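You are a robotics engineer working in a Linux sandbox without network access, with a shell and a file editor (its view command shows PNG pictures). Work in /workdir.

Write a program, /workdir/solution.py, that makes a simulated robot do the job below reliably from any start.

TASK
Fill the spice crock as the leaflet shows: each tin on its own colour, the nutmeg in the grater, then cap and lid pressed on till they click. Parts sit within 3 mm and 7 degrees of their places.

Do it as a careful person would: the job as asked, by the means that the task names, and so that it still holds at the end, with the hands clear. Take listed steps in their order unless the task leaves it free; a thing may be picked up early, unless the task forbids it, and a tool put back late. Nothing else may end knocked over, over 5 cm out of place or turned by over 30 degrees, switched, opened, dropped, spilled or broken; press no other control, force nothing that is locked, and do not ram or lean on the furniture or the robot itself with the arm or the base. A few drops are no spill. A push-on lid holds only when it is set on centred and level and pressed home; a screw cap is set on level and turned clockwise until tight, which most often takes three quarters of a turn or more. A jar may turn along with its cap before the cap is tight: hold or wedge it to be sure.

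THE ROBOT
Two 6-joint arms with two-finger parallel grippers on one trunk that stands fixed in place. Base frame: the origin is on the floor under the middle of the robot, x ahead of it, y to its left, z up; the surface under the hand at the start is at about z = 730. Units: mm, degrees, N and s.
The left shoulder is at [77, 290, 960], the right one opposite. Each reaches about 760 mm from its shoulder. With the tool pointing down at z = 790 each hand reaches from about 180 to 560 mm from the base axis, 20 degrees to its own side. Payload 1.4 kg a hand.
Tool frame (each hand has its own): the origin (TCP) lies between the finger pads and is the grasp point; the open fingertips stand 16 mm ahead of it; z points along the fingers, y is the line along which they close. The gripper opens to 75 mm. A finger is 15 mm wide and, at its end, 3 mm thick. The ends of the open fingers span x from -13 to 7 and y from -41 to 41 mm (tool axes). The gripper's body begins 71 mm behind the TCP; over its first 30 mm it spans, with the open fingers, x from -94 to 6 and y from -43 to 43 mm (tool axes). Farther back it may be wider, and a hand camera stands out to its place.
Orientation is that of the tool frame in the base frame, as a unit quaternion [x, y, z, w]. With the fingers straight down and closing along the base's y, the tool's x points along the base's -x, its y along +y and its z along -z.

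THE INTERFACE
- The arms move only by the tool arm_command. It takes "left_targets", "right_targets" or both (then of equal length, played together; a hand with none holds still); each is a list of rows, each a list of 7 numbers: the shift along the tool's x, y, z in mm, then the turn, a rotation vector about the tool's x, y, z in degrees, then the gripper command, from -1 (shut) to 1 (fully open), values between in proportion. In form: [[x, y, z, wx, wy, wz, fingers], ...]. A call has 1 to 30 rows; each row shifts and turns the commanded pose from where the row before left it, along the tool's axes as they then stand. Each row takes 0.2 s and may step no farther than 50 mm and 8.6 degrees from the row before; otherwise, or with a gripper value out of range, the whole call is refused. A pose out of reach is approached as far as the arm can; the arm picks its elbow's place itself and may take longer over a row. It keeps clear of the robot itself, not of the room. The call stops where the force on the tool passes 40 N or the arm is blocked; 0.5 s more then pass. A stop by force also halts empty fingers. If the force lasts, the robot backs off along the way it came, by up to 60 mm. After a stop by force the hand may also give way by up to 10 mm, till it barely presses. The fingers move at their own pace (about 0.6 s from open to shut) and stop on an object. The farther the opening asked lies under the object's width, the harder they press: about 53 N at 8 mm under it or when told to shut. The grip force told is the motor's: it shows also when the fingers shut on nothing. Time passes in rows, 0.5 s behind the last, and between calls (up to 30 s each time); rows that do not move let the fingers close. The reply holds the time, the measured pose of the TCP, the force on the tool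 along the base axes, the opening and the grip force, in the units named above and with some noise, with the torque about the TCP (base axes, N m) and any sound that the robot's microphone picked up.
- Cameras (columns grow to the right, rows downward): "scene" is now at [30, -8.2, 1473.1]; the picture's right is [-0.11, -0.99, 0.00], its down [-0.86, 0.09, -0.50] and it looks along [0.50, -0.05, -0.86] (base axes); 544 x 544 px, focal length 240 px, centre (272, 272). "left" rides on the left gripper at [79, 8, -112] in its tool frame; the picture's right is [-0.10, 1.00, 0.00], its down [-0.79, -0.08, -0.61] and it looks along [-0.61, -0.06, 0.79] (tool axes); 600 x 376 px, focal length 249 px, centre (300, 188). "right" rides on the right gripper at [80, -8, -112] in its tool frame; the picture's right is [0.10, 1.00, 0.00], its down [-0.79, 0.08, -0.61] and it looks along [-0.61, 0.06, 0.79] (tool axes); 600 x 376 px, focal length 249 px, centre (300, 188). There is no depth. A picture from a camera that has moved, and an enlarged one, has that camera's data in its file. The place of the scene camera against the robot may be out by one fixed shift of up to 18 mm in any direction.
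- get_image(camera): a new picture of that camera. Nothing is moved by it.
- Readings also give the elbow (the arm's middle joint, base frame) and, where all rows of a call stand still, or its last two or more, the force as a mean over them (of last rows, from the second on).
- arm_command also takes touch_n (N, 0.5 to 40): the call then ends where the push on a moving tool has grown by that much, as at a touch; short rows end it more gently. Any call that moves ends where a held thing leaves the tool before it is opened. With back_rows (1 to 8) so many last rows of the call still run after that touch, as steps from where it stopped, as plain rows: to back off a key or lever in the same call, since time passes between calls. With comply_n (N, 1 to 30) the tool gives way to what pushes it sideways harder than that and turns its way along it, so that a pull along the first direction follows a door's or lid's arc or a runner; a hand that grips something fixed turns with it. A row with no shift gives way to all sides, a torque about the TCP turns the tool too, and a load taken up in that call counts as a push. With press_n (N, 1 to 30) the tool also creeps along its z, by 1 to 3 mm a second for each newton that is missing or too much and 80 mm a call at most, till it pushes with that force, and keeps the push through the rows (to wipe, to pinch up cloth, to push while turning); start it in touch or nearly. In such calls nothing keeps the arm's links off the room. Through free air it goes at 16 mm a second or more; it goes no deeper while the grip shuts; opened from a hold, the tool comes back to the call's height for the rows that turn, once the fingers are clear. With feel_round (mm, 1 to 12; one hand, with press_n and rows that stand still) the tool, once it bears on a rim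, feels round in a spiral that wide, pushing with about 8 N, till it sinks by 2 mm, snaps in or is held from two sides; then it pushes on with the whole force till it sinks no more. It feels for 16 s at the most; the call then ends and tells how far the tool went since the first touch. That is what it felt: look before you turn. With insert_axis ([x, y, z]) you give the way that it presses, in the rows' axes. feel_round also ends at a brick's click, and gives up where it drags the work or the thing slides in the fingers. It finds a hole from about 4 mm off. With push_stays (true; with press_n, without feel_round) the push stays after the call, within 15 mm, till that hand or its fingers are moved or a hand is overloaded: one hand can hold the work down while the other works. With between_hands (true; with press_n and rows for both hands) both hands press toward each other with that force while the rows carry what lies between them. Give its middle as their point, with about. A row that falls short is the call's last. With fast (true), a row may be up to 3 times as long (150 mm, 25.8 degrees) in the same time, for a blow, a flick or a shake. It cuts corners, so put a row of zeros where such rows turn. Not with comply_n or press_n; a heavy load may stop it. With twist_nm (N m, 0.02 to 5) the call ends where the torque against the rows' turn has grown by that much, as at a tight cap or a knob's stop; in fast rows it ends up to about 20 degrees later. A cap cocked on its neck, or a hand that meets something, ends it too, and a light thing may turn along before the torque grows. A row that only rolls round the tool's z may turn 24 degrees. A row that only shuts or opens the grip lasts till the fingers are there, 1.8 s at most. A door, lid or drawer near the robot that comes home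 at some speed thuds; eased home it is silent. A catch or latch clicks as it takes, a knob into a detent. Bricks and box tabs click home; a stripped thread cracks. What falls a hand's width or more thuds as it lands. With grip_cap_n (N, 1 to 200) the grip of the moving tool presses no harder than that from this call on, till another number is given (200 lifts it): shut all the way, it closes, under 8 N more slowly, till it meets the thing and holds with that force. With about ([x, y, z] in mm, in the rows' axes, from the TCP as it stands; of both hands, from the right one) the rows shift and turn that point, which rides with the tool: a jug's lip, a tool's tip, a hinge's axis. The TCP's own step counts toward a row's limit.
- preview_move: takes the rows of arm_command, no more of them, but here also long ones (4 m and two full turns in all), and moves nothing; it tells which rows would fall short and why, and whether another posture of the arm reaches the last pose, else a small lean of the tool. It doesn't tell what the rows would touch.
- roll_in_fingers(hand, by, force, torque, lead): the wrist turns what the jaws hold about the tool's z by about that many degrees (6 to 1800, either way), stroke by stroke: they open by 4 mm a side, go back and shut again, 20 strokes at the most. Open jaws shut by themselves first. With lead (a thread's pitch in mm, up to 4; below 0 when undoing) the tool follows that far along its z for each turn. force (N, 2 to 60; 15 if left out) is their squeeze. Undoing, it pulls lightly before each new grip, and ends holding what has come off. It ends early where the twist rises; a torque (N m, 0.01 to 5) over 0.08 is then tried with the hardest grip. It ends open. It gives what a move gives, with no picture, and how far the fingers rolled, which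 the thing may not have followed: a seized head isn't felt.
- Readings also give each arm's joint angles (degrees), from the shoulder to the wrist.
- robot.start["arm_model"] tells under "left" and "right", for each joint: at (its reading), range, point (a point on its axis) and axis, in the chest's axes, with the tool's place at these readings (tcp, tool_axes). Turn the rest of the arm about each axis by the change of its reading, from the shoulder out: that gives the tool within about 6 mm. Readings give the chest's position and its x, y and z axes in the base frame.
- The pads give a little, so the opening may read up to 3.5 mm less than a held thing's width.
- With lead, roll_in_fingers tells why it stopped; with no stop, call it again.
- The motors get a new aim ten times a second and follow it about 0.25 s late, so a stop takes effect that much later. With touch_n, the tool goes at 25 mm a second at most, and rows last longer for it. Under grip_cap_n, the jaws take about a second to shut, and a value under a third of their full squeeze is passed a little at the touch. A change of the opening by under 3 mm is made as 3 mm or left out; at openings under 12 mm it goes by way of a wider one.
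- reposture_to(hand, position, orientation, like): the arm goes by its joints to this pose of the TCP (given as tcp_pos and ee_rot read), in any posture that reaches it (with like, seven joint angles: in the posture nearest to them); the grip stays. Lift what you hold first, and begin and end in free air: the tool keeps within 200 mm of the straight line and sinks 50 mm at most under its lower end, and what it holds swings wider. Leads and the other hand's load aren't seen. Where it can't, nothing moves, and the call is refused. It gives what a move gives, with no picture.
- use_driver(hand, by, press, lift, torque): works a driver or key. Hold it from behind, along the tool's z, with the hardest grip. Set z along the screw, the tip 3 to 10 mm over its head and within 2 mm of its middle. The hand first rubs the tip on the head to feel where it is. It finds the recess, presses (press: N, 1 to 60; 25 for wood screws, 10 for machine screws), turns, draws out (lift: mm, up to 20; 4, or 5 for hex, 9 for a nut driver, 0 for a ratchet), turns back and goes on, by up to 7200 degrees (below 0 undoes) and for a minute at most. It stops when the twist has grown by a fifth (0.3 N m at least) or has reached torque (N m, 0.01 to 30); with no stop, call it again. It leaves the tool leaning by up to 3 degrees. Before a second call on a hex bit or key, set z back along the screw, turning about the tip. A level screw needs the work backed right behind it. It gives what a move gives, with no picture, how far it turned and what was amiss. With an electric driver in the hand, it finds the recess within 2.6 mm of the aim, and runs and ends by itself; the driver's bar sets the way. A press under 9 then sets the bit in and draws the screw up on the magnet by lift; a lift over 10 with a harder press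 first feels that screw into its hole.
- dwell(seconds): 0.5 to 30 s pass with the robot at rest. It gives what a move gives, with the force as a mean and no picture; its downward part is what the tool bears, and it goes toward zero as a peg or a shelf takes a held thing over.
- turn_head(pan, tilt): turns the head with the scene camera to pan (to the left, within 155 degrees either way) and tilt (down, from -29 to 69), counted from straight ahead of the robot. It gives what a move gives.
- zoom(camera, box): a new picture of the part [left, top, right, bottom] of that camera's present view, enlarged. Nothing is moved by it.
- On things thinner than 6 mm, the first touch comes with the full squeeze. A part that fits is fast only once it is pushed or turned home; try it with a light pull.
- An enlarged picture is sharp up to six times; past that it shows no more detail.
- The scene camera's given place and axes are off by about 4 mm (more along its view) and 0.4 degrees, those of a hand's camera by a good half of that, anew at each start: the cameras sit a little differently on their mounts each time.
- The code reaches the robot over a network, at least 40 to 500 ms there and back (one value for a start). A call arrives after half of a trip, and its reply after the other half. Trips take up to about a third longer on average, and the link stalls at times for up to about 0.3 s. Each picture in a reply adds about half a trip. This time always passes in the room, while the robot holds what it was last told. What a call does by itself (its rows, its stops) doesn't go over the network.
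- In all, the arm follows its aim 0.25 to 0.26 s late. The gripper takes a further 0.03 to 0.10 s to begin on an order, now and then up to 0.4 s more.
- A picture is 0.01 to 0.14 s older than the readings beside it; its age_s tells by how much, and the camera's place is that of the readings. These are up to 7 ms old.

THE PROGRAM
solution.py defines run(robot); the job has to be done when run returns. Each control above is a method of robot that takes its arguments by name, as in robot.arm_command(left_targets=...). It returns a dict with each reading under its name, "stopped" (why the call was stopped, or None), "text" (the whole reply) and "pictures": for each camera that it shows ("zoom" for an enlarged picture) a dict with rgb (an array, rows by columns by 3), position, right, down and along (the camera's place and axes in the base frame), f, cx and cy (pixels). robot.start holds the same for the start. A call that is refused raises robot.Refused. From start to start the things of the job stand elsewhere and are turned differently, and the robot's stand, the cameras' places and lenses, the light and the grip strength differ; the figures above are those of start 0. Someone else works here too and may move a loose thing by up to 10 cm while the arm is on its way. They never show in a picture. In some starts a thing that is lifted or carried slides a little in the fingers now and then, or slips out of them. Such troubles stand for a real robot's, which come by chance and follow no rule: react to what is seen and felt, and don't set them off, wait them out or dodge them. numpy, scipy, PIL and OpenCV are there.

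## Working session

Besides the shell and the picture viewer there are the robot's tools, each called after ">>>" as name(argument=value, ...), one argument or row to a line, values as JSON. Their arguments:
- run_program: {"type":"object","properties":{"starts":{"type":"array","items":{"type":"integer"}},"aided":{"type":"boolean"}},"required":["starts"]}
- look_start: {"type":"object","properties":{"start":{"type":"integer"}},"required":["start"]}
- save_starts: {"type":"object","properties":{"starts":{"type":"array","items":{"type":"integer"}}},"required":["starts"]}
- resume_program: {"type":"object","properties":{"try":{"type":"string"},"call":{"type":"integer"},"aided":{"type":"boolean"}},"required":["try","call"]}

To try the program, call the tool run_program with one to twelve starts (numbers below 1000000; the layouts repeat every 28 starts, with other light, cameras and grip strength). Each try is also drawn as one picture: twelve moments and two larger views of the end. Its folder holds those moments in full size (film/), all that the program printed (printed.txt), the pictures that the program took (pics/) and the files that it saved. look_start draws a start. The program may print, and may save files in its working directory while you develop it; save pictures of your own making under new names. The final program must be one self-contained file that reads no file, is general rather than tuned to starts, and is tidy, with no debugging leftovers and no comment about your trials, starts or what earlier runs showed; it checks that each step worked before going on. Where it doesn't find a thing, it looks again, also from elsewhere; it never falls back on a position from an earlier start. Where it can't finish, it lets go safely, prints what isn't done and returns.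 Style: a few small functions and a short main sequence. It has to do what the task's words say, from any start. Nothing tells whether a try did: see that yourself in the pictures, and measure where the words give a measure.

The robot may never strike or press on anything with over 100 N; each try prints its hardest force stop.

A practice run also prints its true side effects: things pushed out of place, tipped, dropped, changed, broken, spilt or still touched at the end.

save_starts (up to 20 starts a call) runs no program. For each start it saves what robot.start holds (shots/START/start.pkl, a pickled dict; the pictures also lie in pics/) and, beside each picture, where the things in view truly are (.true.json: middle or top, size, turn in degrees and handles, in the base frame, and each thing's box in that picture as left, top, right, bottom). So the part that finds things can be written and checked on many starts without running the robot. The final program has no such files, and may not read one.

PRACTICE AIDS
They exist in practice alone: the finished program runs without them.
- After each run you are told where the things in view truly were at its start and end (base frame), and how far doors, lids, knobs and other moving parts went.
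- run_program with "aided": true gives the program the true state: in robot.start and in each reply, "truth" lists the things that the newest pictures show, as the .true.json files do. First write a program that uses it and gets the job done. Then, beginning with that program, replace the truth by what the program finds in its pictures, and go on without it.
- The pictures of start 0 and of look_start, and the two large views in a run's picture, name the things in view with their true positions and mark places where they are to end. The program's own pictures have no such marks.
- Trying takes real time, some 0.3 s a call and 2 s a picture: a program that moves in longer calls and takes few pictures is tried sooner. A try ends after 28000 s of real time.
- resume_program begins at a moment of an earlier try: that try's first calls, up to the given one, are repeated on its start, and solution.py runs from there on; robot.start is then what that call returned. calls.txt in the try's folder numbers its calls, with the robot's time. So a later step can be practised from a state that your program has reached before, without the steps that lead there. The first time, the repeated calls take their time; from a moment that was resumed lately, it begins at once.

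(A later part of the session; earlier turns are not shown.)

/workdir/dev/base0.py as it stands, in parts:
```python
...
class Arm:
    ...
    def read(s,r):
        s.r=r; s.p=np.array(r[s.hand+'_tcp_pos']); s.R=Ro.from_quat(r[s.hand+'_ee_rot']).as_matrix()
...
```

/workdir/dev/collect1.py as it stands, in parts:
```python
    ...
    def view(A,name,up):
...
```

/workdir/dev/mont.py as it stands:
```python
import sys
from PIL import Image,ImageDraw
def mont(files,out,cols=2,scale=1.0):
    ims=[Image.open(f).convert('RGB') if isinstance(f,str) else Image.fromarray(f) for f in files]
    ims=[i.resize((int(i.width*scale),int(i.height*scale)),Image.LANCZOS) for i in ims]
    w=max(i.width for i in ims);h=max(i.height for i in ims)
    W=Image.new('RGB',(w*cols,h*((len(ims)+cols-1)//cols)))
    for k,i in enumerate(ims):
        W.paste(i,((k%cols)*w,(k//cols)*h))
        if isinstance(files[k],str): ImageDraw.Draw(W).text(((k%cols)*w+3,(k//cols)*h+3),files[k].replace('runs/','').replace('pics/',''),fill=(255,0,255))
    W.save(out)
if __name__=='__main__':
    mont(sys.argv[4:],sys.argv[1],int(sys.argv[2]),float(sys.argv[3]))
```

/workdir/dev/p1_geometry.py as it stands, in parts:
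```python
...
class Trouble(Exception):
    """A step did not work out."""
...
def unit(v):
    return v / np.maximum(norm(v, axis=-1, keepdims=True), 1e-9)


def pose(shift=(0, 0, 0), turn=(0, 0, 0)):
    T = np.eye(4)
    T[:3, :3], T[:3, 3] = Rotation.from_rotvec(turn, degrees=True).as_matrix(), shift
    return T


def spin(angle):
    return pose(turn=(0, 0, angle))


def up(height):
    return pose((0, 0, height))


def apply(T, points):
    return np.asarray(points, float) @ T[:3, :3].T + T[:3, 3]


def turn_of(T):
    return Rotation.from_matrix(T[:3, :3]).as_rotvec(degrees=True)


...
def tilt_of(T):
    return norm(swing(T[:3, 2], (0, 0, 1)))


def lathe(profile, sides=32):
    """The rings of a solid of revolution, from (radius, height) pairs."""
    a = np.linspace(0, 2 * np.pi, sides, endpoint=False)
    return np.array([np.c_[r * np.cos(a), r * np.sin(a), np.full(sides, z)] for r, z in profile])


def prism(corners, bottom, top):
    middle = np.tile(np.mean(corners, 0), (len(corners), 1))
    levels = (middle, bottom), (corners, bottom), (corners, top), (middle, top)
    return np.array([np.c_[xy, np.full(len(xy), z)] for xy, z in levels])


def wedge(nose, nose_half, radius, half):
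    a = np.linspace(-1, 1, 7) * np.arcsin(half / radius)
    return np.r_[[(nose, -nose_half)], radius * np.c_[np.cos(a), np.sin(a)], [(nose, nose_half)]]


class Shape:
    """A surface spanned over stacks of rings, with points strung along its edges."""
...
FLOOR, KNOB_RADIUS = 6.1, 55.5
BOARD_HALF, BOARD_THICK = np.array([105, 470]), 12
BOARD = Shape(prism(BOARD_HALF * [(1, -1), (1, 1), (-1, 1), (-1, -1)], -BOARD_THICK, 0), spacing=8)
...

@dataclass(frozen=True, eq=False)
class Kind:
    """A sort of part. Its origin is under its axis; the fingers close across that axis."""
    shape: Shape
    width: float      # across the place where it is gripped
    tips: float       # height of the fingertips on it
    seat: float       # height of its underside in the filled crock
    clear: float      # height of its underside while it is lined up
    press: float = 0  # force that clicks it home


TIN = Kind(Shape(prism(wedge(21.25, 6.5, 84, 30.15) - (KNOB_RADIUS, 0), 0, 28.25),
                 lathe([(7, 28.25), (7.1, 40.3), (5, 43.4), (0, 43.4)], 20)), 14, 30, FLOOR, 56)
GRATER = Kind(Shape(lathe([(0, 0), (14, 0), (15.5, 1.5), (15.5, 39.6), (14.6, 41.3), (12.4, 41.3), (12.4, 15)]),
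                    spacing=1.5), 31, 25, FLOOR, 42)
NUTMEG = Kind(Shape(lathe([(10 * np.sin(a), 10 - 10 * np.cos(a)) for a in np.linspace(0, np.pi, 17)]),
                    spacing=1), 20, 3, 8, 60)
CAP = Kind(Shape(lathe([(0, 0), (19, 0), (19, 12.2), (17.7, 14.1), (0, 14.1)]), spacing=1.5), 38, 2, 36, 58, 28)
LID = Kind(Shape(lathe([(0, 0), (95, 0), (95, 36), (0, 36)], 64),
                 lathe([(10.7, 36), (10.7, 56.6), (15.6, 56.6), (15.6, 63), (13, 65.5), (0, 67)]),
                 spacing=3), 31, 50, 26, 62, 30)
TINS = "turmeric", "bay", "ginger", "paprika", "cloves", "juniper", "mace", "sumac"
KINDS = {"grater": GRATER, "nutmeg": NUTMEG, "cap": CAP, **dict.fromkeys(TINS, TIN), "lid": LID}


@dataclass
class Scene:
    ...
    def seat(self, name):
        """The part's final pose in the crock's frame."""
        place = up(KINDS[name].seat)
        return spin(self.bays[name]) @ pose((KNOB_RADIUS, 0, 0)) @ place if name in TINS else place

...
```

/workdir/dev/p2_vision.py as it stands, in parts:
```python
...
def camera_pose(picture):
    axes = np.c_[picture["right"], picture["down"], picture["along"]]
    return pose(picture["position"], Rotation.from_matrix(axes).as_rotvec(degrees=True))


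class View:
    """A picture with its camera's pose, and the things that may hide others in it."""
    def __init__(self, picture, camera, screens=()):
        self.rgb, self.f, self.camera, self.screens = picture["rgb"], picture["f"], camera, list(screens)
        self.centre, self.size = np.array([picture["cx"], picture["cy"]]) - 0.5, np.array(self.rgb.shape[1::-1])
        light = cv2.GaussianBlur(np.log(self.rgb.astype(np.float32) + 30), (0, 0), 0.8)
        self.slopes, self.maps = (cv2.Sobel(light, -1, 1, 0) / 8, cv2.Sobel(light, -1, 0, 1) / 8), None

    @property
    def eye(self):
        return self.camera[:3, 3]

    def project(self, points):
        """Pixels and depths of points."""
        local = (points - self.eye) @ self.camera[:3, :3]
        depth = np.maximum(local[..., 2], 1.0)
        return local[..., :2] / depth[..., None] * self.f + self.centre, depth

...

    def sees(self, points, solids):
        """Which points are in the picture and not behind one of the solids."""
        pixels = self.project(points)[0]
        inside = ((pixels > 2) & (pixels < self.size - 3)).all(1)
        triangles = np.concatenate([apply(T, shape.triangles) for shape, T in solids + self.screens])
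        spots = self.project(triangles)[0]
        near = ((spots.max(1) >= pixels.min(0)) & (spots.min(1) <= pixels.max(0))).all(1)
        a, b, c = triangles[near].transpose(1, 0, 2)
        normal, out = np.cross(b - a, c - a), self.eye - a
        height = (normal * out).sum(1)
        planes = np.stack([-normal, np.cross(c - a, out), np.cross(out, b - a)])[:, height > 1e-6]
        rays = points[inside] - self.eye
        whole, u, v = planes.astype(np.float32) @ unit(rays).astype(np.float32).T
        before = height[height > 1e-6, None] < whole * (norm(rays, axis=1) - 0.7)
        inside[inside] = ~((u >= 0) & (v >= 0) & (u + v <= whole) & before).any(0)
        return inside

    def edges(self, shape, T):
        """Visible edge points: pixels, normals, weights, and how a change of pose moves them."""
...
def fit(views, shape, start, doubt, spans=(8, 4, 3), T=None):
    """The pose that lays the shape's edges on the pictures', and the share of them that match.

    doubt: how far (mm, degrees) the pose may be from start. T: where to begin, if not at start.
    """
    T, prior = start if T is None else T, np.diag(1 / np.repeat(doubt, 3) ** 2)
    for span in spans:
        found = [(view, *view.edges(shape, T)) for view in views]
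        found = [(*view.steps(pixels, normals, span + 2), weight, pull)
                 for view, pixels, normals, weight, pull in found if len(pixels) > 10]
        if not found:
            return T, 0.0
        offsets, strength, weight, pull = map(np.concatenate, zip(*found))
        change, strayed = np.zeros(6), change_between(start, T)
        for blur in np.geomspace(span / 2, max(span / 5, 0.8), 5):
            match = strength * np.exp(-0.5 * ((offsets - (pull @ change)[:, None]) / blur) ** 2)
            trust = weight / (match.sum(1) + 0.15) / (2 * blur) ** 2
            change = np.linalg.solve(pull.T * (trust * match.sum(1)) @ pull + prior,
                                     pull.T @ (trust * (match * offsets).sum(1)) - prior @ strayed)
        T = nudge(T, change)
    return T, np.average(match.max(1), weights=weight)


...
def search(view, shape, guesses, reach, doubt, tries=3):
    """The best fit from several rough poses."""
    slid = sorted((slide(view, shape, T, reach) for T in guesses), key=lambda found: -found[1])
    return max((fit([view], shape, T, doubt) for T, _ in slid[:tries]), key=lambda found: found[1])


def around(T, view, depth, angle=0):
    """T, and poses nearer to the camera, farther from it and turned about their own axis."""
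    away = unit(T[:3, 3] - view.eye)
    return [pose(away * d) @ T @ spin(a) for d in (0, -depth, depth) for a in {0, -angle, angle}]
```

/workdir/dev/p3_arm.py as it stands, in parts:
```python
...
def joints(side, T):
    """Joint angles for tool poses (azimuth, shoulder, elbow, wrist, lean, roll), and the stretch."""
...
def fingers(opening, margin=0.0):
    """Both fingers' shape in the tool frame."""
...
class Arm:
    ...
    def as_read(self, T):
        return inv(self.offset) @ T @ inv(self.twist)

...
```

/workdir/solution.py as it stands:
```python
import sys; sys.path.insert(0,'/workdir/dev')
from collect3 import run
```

View /tmp/m1.png

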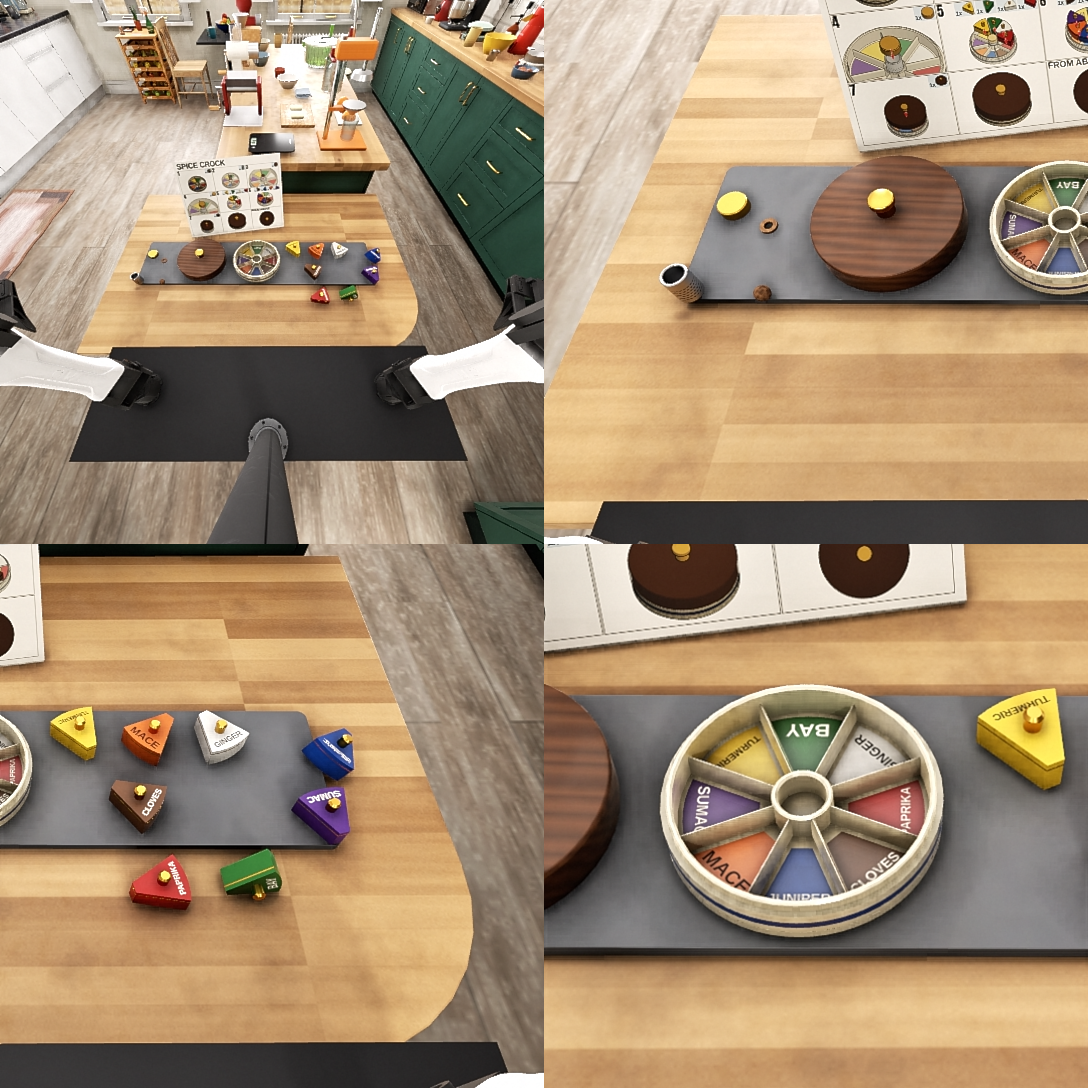

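View /tmp/m2.png

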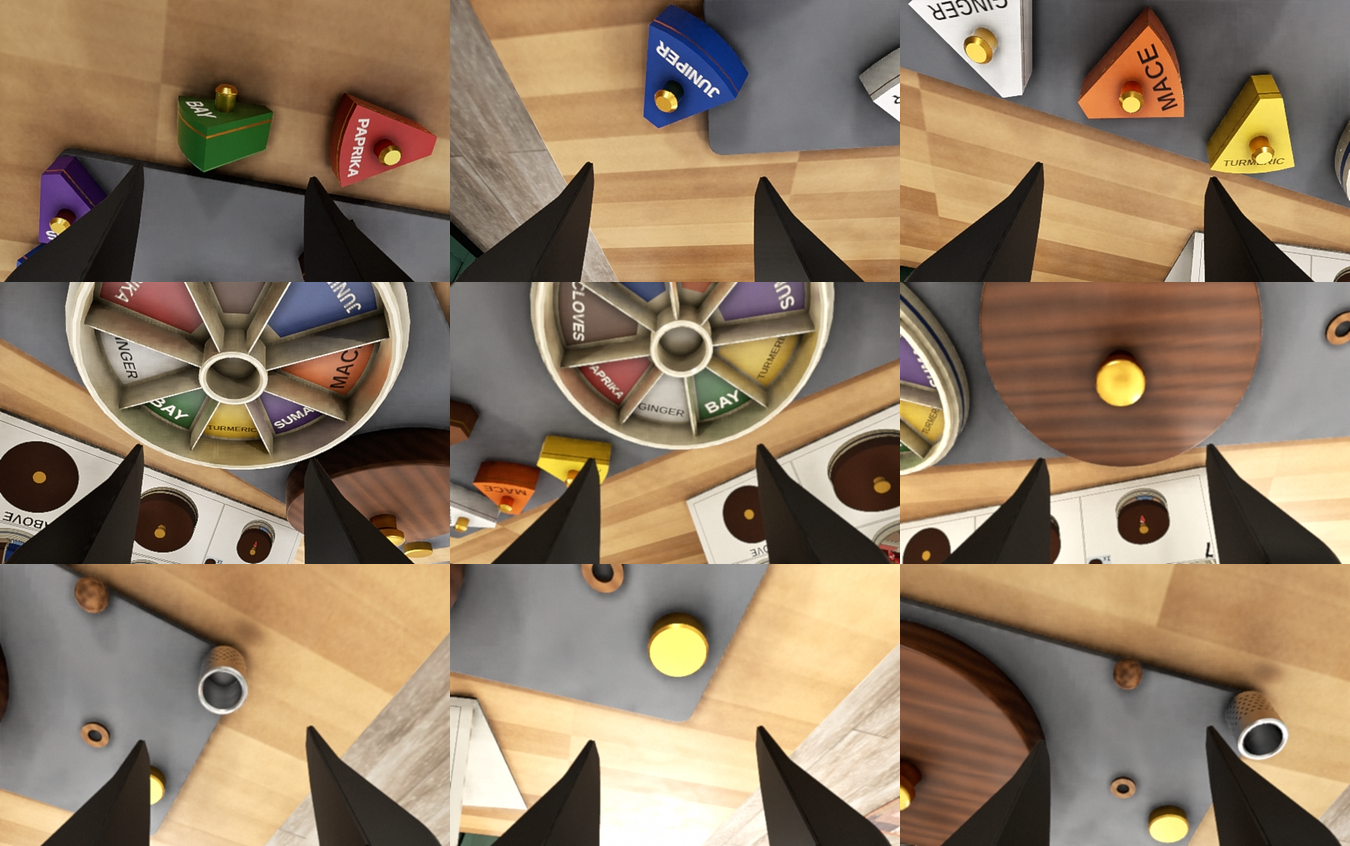

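```bash
cd /workdir; python3 - <<'E'
import re
p='dev/p1_geometry.py'; s=open(p).read()
a=s.index('@dataclass(frozen=True, eq=False)'); b=s.index('TINS = ')
s=s[:a]+'''@dataclass(frozen=True, eq=False)
class Kind:
    """A sort of part. Its origin is under its axis; the fingers close across that axis."""
    shape: Shape
    width: float      # across the place where it is gripped
    tips: float       # height of the fingertips on it
    seat: float       # height of its underside in the filled crock
    clear: float      # height of its underside while it is lined up
    press: float = 0  # force that clicks it home
    leans: tuple = (-21, -14, -7, 0, 7, 14, 20, 26, 32, 38, 44)  # of the fingers against the axis


TIN = Kind(Shape(prism(wedge(21.25, 6.5, 84, 30.15) - (KNOB_RADIUS, 0), 0, 28.25),
                 lathe([(7, 28.25), (7.1, 40.3), (5, 43.4), (0, 43.4)], 20)),
           width=14, tips=31, seat=FLOOR, clear=56, leans=(-48, -42, -32, *Kind.leans, 52, 70, 85))
GRATER = Kind(Shape(lathe([(0, 0), (14, 0), (15.5, 1.5), (15.5, 39.6), (14.6, 41.3), (12.4, 41.3), (12.4, 15)]),
                    spacing=1.5),
              width=31, tips=28, seat=FLOOR, clear=42, leans=(-130, -115, -90, -65, *TIN.leans, 115, 130))
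NUTMEG = Kind(Shape(lathe([(10 * np.sin(a), 10 - 10 * np.cos(a)) for a in np.linspace(0, np.pi, 17)]), spacing=1),
              width=20, tips=3, seat=8, clear=58)
CAP = Kind(Shape(lathe([(0, 0), (19, 0), (19, 12.2), (17.7, 14.1), (0, 14.1)]), spacing=1.5),
           width=38, tips=2.5, seat=36, clear=56, press=28)
LID = Kind(Shape(lathe([(0, 0), (95, 0), (95, 36), (0, 36)], 64),
                 lathe([(10.7, 36), (10.7, 56.6), (15.6, 56.6), (15.6, 63), (13, 65.5), (0, 67)]), spacing=3),
           width=31, tips=50, seat=26, clear=62, press=30)
'''+s[b:]
open(p,'w').write(s)
E
cat > dev/p4_plan.py <<'E'
# ---------------------------------------------------------------- choosing grasps

HEADINGS = np.arange(0, 360, 11.25)
REGRASP = 4.0  # the effort that it takes to set a part down and pick it up again
HAND = np.array([(x, y, z) for x in range(-94, 7, 20) for y in (-43, -15, 15, 43) for z in (-71, -101)]
                + [(x, y, z) for x, z in ((105, -102), (68, -128), (120, -122), (60, -150)) for y in (-32, -10, 10, 32)])


class Relief:
    """A map of the heights of everything but one part."""

    def __init__(self, scene, but):
        self.top = np.full((300, 600), scene.board[2, 3] - BOARD_THICK, np.float32)
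        solids = [(BOARD, scene.board), *scene.solids(but)]
        stacks = [apply(T, stack).reshape(-1, 3) for shape, T in solids for stack in shape.stacks]
        for points in sorted(stacks, key=lambda points: points[:, 2].max()):
            cv2.fillConvexPoly(self.top, cv2.convexHull(np.stack(self.cells(points)[::-1], 1)), points[:, 2].max())
        self.top = cv2.dilate(self.top, np.ones((3, 3)))

    @staticmethod
    def cells(points):
        return tuple(np.clip((points[..., i] + low) / 3, 0, high).astype(np.int32)
                     for i, low, high in ((0, 0, 299), (1, 900, 599)))

    def under(self, points):
        return self.top[self.cells(points)]


def grasps(kind):
    """Tool poses in the part's frame, by heading and lean."""
    heights = kind.tips + 6 * np.cos(np.radians(kind.leans)) + FINGER_FRONT * abs(np.sin(np.radians(kind.leans)))
    leaning = [pose((0, 0, height), (0, -lean, 0)) @ DOWN @ up(-10) for height, lean in zip(heights, kind.leans)]
    return np.array([spin(heading) for heading in HEADINGS])[:, None] @ np.array(leaning)


def effort(arms, relief, kind, places, play):
    """How hard it is to hold a part at these places, by place, arm, heading and lean."""
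    tools = np.array(places)[:, None, None] @ grasps(kind)
    hand = np.r_[HAND, fingers(kind.width + 2 * play).points[::9], fingers(kind.width + play).corners]
    costs = []
    for arm in arms:
        (_, _, elbow, wrist, lean, roll), stretch = (np.moveaxis(a, -1, 0) if a.ndim > 3 else a
                                                     for a in joints(arm.side, arm.as_read(tools)))
        stretch = np.maximum(stretch, joints(arm.side, up(50) @ arm.as_read(tools))[1])
        cost = (np.maximum(stretch - 455, 0) / 32) ** 2 + (roll / 100) ** 6 + (lean / 55) ** 4
        cost += 40 * (1 + tools[..., 2, 2]) ** 3 * 2 + 30 * tools[..., 2, 1] ** 2
        able = (stretch < 505) & (elbow < 135) & (wrist > -4) & (wrist < 150) & (abs(roll) < 110) & (abs(lean) < 72)
        points = np.einsum("nij,pj->npi", tools[able, :3, :3], hand, optimize=True) + tools[able, None, :3, 3]
        gaps = points[..., 2] - relief.under(points)
        wanted = np.clip(2 + 0.15 * (16 - hand[:, 2]), 0, 18)
        cost[able] += np.where(gaps.min(1) < 0, np.inf, 3 * (np.maximum(1 - gaps / wanted, 0) ** 2).max(1))
        costs.append(np.where(able, cost, np.inf))
    return np.stack(costs, 1)


def rests(scene, relief, name):
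    """Free places to set the part down: upright, or lying as it does now."""
    kind, T = KINDS[name], scene.loose[name]
    turns = [spin(a) for a in HEADINGS[::2]]
    attitudes = turns if kind is TIN else turns[:1]
    if tilt_of(T) > 60:
        lying = pose(turn=turn_of(T))
        lying = pose(-apply(lying, kind.shape.corners).mean(0) * (1, 1, 0)) @ lying
        attitudes = attitudes + [turn @ up(-apply(lying, kind.shape.corners)[:, 2].min()) @ lying for turn in turns]
    room = norm(kind.shape.corners[:, :2], axis=1).max() + 10
    disc = lathe([(r, 0) for r in np.linspace(0, room, 6)]).reshape(-1, 3)
    spots = apply(scene.board, [(x, y, 0 if abs(x) < BOARD_HALF[0] else -BOARD_THICK)
                                for x in (-165, -50, 40) for y in range(-420, 421, 60)])
    return [pose(spot) @ attitude for spot in spots for attitude in attitudes
            if abs(relief.under(spot + disc) - spot[2]).max() < 2]


def plan(arms, scene, name):
    """The arm and the grasp for the part's next move, and where to set it down (None: in its seat)."""
    kind, relief = KINDS[name], Relief(scene, but=name)

    def spun(costs):
        """A round part may be taken at one heading and put down at another."""
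        return costs if kind is TIN else costs.min(2, keepdims=True)

    places = [scene.crock @ (up(kind.clear - 10) if kind is NUTMEG else scene.seat(name))]
    pick, costs = effort(arms, relief, kind, [scene.loose[name]], 12)[0], 1.5 * effort(arms, relief, kind, places, 5)
    onward = np.zeros(1)
    if (pick + spun(costs)[0]).min() > REGRASP + 1:
        places += rests(scene, relief, name)
        costs = np.r_[costs, effort(arms, relief, kind, places[1:], 12)]
        onward = np.r_[0, np.full(len(places) - 1, np.inf)]
        for _ in range(3):
            holding = (spun(costs) + onward[:, None, None, None]).min(0)
            onward[1:] = REGRASP + (costs[1:] + holding).min((1, 2, 3))
    total = pick + spun(costs) + onward[:, None, None, None]
    if not np.isfinite(total.min()):
        raise Trouble(f"no grasp takes the {name} to its seat")
    place, arm, heading, lean = np.unravel_index(total.argmin(), total.shape)
    turn = 0 if kind is TIN else HEADINGS[costs[place, arm, :, lean].argmin()] - HEADINGS[heading]
    return arms[arm], grasps(kind)[heading, lean], places[place] @ spin(turn), place == 0


E
cat > dev/build.py <<'E'
import sys,os
d=os.path.dirname(os.path.abspath(__file__))
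def text(parts): return ''.join(open(f'{d}/{p}.py').read().rstrip('\n')+'\n\n\n' for p in parts if os.path.exists(f'{d}/{p}.py')).rstrip('\n')+'\n'
PARTS=['p1_geometry','p2_vision','p3_arm','p4_plan','p5_survey','p6_job']
open(f'{d}/prog.py','w').write(text(PARTS))
if len(sys.argv)>1 and sys.argv[1]!='lib':
    extra=[a for a in sys.argv[1:] if a!='final']
    open(f'{d}/../solution.py','w').write(text(PARTS+extra))
E
python3 dev/build.py lib
cat > dev/truth.py <<'E'
import numpy as np,json,glob,pickle
NAMES={'nutmeg grater':'grater','whole nutmeg':'nutmeg','grater cap':'cap','spice crock lid':'lid','round spice crock':'crock','grey work board':'board','spice crock leaflet':'leaflet'}
def short(n): return NAMES.get(n,n.split()[0] if 'wedge tin' in n else n)
def load(s):
    out={}
    for f in glob.glob(f'/workdir/shots/{s}/pics/*.true.json'):
        j=json.load(open(f)); j=j if isinstance(j,list) else j.get('things',j)
        for t in j: out[short(t['name'])]=t
    return out
E
python3 - <<'E'
import sys; sys.path.insert(0,'/workdir/dev')
import truth
for s,ns in ((14,['bay','juniper','leaflet','crock','board','nutmeg']),(5,['grater','leaflet']),(2,['cap'])):
    t=truth.load(s)
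    for n in ns: print(s,t.get(n))
print([ (s,[n for n in ['grater','nutmeg','cap','lid','crock','turmeric','bay','ginger','paprika','cloves','juniper','mace','sumac'] if n not in truth.load(s)]) for s in range(28)])
E
```

```text
14 {'name': 'bay wedge tin', 'centre': [369.0, -295.0, 748.0], 'size': [63.0, 60.0, 45.0], 'yaw': -86.0, 'tilt': 90, 'foot_top_z': [708.0, 788.0], 'box': [0, 114, 5, 124]}
14 {'name': 'juniper wedge tin', 'centre': [555.0, -437.0, 759.0], 'size': [63.0, 60.0, 45.0], 'yaw': 144.0, 'tilt': 21, 'foot_top_z': [723.0, 796.0]}
14 None
14 {'name': 'round spice crock', 'centre': [524.0, 52.0, 759.0], 'size': [188.0, 188.0, 35.0], 'yaw': -90.0, 'tilt': 0, 'foot_top_z': [742.0, 777.0], 'box': [167, 141, 283, 237]}
14 {'name': 'grey work board', 'centre': [528.0, 52.0, 738.0], 'size': [940.0, 210.0, 16.0], 'yaw': -90.0, 'tilt': 0, 'foot_top_z': [730.0, 746.0], 'box': [0, 123, 528, 233]}
14 {'name': 'whole nutmeg', 'centre': [429.0, 413.0, 752.0], 'size': [20.0, 20.0, 20.0], 'yaw': 148.0, 'tilt': 0, 'foot_top_z': [742.0, 762.0], 'box': [456, 127, 473, 141]}
5 {'name': 'nutmeg grater', 'centre': [673.0, 376.0, 745.0], 'size': [31.0, 31.0, 42.0], 'yaw': 85.0, 'tilt': 90, 'foot_top_z': [727.0, 764.0]}
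5 None
2 {'name': 'grater cap', 'centre': [591.0, 369.0, 745.0], 'size': [38.0, 38.0, 14.0], 'yaw': -30.0, 'tilt': 28, 'foot_top_z': [727.0, 764.0]}
[(0, []), (1, ['nutmeg']), (2, []), (3, []), (4, []), (5, []), (6, []), (7, []), (8, ['ginger']), (9, ['nutmeg']), (10, []), (11, []), (12, []), (13, []), (14, []), (15, []), (16, []), (17, ['nutmeg']), (18, []), (19, ['cap']), (20, []), (21, []), (22, []), (23, []), (24, []), (25, []), (26, []), (27, [])]
```

```bash
cd /workdir; python3 - <<'E'
p='dev/p2_vision.py'; s=open(p).read()
s=s.replace('''    doubt: how far (mm, degrees) the pose may be from start. T: where to begin, if not at start.''','''    doubt: how far the pose may be from start: across and up (mm), in tilt and in turn (degrees).
    T: where to begin, if not at start.''').replace("np.repeat(doubt, 3) ** 2","np.repeat(doubt, (2, 1, 2, 1)) ** 2")
open(p,'w').write(s)
E
python3 dev/build.py lib
cat > /tmp/a.py <<'E'
import pickle,sys,time
sys.path.insert(0,'dev')
from prog import *
from truth import short
np.set_printoptions(precision=2,suppress=True,linewidth=200)
tab={}
for s in (1,2,4,5,14,15):
    d=pickle.load(open(f'runs/006_start{s}/data.pkl','rb')); tr={short(k):v for k,v in d['truth'].items()}
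    V={x['tag']:View(x['pic'],camera_pose(x['pic'])) for x in d['shots'][:4]}
    t=time.time()
    T,sc=search(V['scene'],CROCK,[pose((490,y,742))@spin(a) for y in(-120,0,120) for a in (0,15,30)],130,(30,10,1,20))
    T2,sc2=search(V['sc'],CROCK,[T@spin(a) for a in range(-20,25,9)],20,(30,30,1,20))
    B,sb=search(V['scene'],BOARD,[pose(T2[:3,3],(0,0,a)) for a in range(-6,7,2)],120,(30,1,.5,5))
    print(s,T[:3,3],round(sc,2),T2[:3,3],turn_of(T2),round(sc2,2),tr['crock']['centre'],tr['crock']['yaw'],B[:3,3]-T2[:3,3],turn_of(B)[2].round(1),round(sb,2),round(time.time()-t,1))
    sh=T2[:3,3]-np.r_[tr['crock']['centre'][:2],742]
    def col(v,P):
        u=np.round(v.project(P)[0]).astype(int); u=u[((u>0)&(u<543)).all(1)]
        return np.median(np.log(v.rgb[u[:,1],u[:,0]]+10.),0)
    g=np.mgrid[-90:90:10,-450:450:10,0:1].reshape(3,-1).T
    grey=col(V['scene'],apply(B,g)); tab.setdefault('grey',[]).append(np.exp(grey)-10)
    tab.setdefault('wood',[]).append(col(V['scene'],apply(B,g*(.3,1,1)+(-220,0,-12)))-grey)
    for n,t in tr.items():
        if n in KINDS and t['tilt']<5:
            v=V['sr' if n in TINS else 'sl']; c=np.array(t['centre'])+sh
            if n in TINS: P=apply(pose(c+(0,0,-22),(0,0,t['yaw'])),np.mgrid[-24:-8:2,-6:7:2,28:29].reshape(3,-1).T)
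            else: P=c+np.mgrid[-5:6,-5:6,0:1].reshape(3,-1).T+{'cap':(0,0,7),'lid':(50,0,2),'grater':(0,0,20),'nutmeg':(0,0,0)}[n]
            tab.setdefault(n,[]).append(col(v,P)-grey)
    for n,a in zip('bay turmeric sumac mace juniper cloves paprika ginger'.split(),range(0,360,45)):
        P=apply(pose(T2[:3,3],(0,0,a+90+tr['crock']['yaw'])),np.mgrid[40:62:2,-6:7:2,6:7].reshape(3,-1).T)
        tab.setdefault('bay_'+n,[]).append(col(V['sc'],P)-grey)
for n,v in tab.items(): print(n,np.mean(v,0),np.std(v,0),len(v))
E
python3 /tmp/a.py
```

```text
1 [530.7  -33.72 750.86] 0.56 [527.68 -33.57 753.  ] [-0.1  -0.27 44.4 ] 0.73 [536.0, -19.0, 759.0] -90.0 [ 3.82 -0.14 -1.74] -0.5 0.67 0.9
2 [480.96  -1.73 749.47] 0.55 [483.06  -1.82 742.77] [0.1  0.32 0.1 ] 0.7 [473.0, -10.0, 759.0] -90.0 [ 4.25  0.26 -2.39] 0.2 0.5 0.9
4 [513.26  34.   749.7 ] 0.49 [512.45  34.21 746.95] [ 0.02 -0.07 45.22] 0.66 [523.0, 40.0, 759.0] -90.0 [ 3.43 -0.07 -2.18] 0.6 0.52 0.9
5 [530.99 -75.17 751.09] 0.54 [530.66 -75.63 748.55] [-0.58  0.11  0.34] 0.72 [523.0, -60.0, 759.0] -90.0 [ 3.37 -3.35 -0.78] 0.7 0.63 0.9
14 [535.61  62.85 749.67] 0.52 [532.34  62.5  752.99] [-0.29 -0.06 44.62] 0.68 [524.0, 52.0, 759.0] -90.0 [ 4.3  -1.55 -2.14] 0.1 0.58 0.9
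15 [487.29   3.94 762.66] 0.49 [493.22   3.68 749.54] [ 1.03 -4.12 -0.32] 0.38 [484.0, -6.0, 759.0] -90.0 [ 4.5   1.5  -0.89] -0.2 0.5 0.8
grey [109.42  95.67  86.33] [15.51 16.56 19.23] 6
wood [ 0.42  0.27 -0.01] [0.1  0.11 0.1 ] 6
paprika [ 0.48 -0.61 -0.59] [0.11 0.15 0.15] 6
ginger [0.71 0.82 0.89] [0.1  0.12 0.14] 6
bay [-0.56  0.22 -0.37] [0.11 0.1  0.1 ] 5
turmeric [ 0.69  0.68 -0.26] [0.09 0.1  0.15] 6
sumac [-0.12 -0.51  0.38] [0.04 0.08 0.07] 5
mace [ 0.67  0.22 -0.46] [0.08 0.07 0.14] 6
juniper [-0.86 -0.24  0.5 ] [0.04 0.03 0.06] 3
cloves [-0.   -0.26 -0.48] [0.15 0.19 0.22] 5
cap [0.8  0.86 0.19] [0.08 0.1  0.14] 3
lid [ 0.11 -0.06 -0.16] [0.15 0.19 0.24] 6
nutmeg [ 0.02 -0.24 -0.56] [0.13 0.15 0.19] 6
bay_bay [-0.3   0.09 -0.14] [0.2  0.17 0.19] 6
bay_turmeric [ 0.5   0.47 -0.12] [0.12 0.14 0.2 ] 6
bay_sumac [-0.16 -0.26  0.17] [0.17 0.21 0.15] 6
bay_mace [ 0.53  0.12 -0.2 ] [0.12 0.16 0.21] 6
bay_juniper [-0.35 -0.09  0.33] [0.22 0.2  0.15] 6
bay_cloves [-0.07 -0.16 -0.23] [0.16 0.2  0.21] 6
bay_paprika [ 0.27 -0.36 -0.35] [0.12 0.21 0.22] 6
bay_ginger [0.49 0.58 0.6 ] [0.11 0.13 0.14] 6
grater [-1.11 -1.   -0.92] [0.12 0.12 0.11] 4
```

```bash
cd /workdir; cat > dev/show.py <<'E'
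import numpy as np,cv2
from mont import mont
def draw(view,things,scale=1,crop=None):
    im=cv2.resize(view.rgb,None,fx=scale,fy=scale,interpolation=cv2.INTER_CUBIC).copy()
    cols=[(0,255,255),(255,0,255),(0,255,0),(255,0,0)]
    allp=[]
    for k,(shape,T) in enumerate(things):
        px=view.edges(shape,T)[0]; allp.append(px)
        for p in np.round((px+0.5)*scale-0.5).astype(int):
            if 0<=p[0]<im.shape[1] and 0<=p[1]<im.shape[0]: im[p[1],p[0]]=cols[k%4]; im[p[1],min(p[0]+1,im.shape[1]-1)]=cols[k%4]
    if crop:
        c=((view.project(things[0][1][:3,3])[0]+.5)*scale).astype(int); im=np.pad(im,((crop,crop),(crop,crop),(0,0)))
        c=np.clip(c,0,np.array(im.shape[1::-1])-2*crop); im=im[c[1]:c[1]+2*crop,c[0]:c[0]+2*crop]
    return np.ascontiguousarray(im)
E
cat > /tmp/a.py <<'E'
import pickle,sys,time
sys.path.insert(0,'dev')
from prog import *
from show import *
from truth import short
np.set_printoptions(precision=2,suppress=True,linewidth=200)
ims=[]
for s in (14,15):
    d=pickle.load(open(f'runs/006_start{s}/data.pkl','rb')); tr={short(k):v for k,v in d['truth'].items()}
    V={x['tag']:View(x['pic'],camera_pose(x['pic'])) for x in d['shots'][:4]}
    T,sc=search(V['scene'],CROCK,[pose((490,y,742))@spin(a) for y in(-120,0,120) for a in (0,15,30)],130,(30,10,1,20))
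    T2,sc2=search(V['sc'],CROCK,[T@spin(a) for a in range(-20,25,9)],20,(30,30,1,20))
    ims.append(draw(V['sc'],[(CROCK,T2)],2,400))
mont(ims,'/tmp/m1.png',2,.9)
E
python3 /tmp/a.py
```

```text
(no output)
```

View /tmp/m1.png

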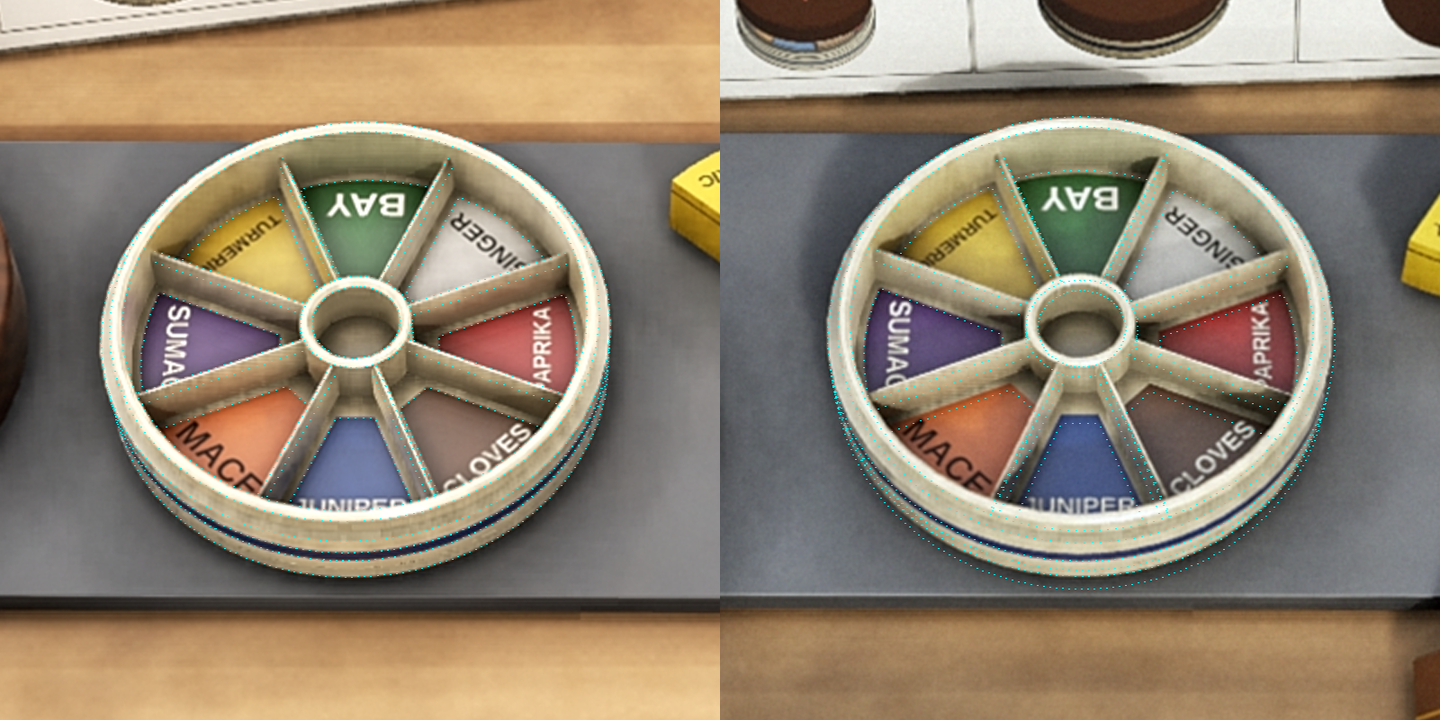

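```bash
cd /workdir; python3 - <<'E'
p='dev/p2_vision.py'; s=open(p).read()
a=s.index('def around(')
s=s[:a]+'''def around(T, view, depths=(0,), angles=(0,)):
    """T moved away from the camera and turned about its own axis."""
    away = unit(T[:3, 3] - view.eye)
    return [pose(away * depth) @ T @ spin(angle) for depth in depths for angle in angles]


def best(findings):
    return max(findings, key=lambda found: found[1])
'''
s=s.replace('''    return max((fit([view], shape, T, doubt) for T, _ in slid[:tries]), key=lambda found: found[1])''','''    return best(fit([view], shape, T, doubt) for T, _ in slid[:tries])''')
s=s.replace('''        self.slopes, self.maps = (cv2.Sobel(light, -1, 1, 0) / 8, cv2.Sobel(light, -1, 0, 1) / 8), None
''','''        self.slopes, self.maps = (cv2.Sobel(light, -1, 1, 0) / 8, cv2.Sobel(light, -1, 0, 1) / 8), None
        self.light = light
''')
s=s.replace('''    def sees(self''','''    def at_height(self, pixel, z):
        ray = self.ray(pixel)
        return self.eye + ray * (z - self.eye[2]) / ray[2]

    def outline(self, points):
        """The pixels within the hull of the points."""
        hull = cv2.convexHull(np.clip(self.project(points)[0], -1e4, 1e4).round().astype(np.int32))
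        return cv2.fillConvexPoly(np.zeros(self.size[::-1], np.uint8), hull, 1) > 0

    def sees(self''')
open(p,'w').write(s)
E
cat > /tmp/a.py <<'E'
import pickle,sys,time
sys.path.insert(0,'dev')
from mont import mont
ims=[]
for s in (1,2,4,5,14,15):
    d=pickle.load(open(f'runs/006_start{s}/data.pkl','rb'))
    ims.append(d['shots'][1]['pic']['rgb'][90:380])
mont(ims,'/tmp/m1.png',3,.9)
E
python3 /tmp/a.py
```

```text
(no output)
```

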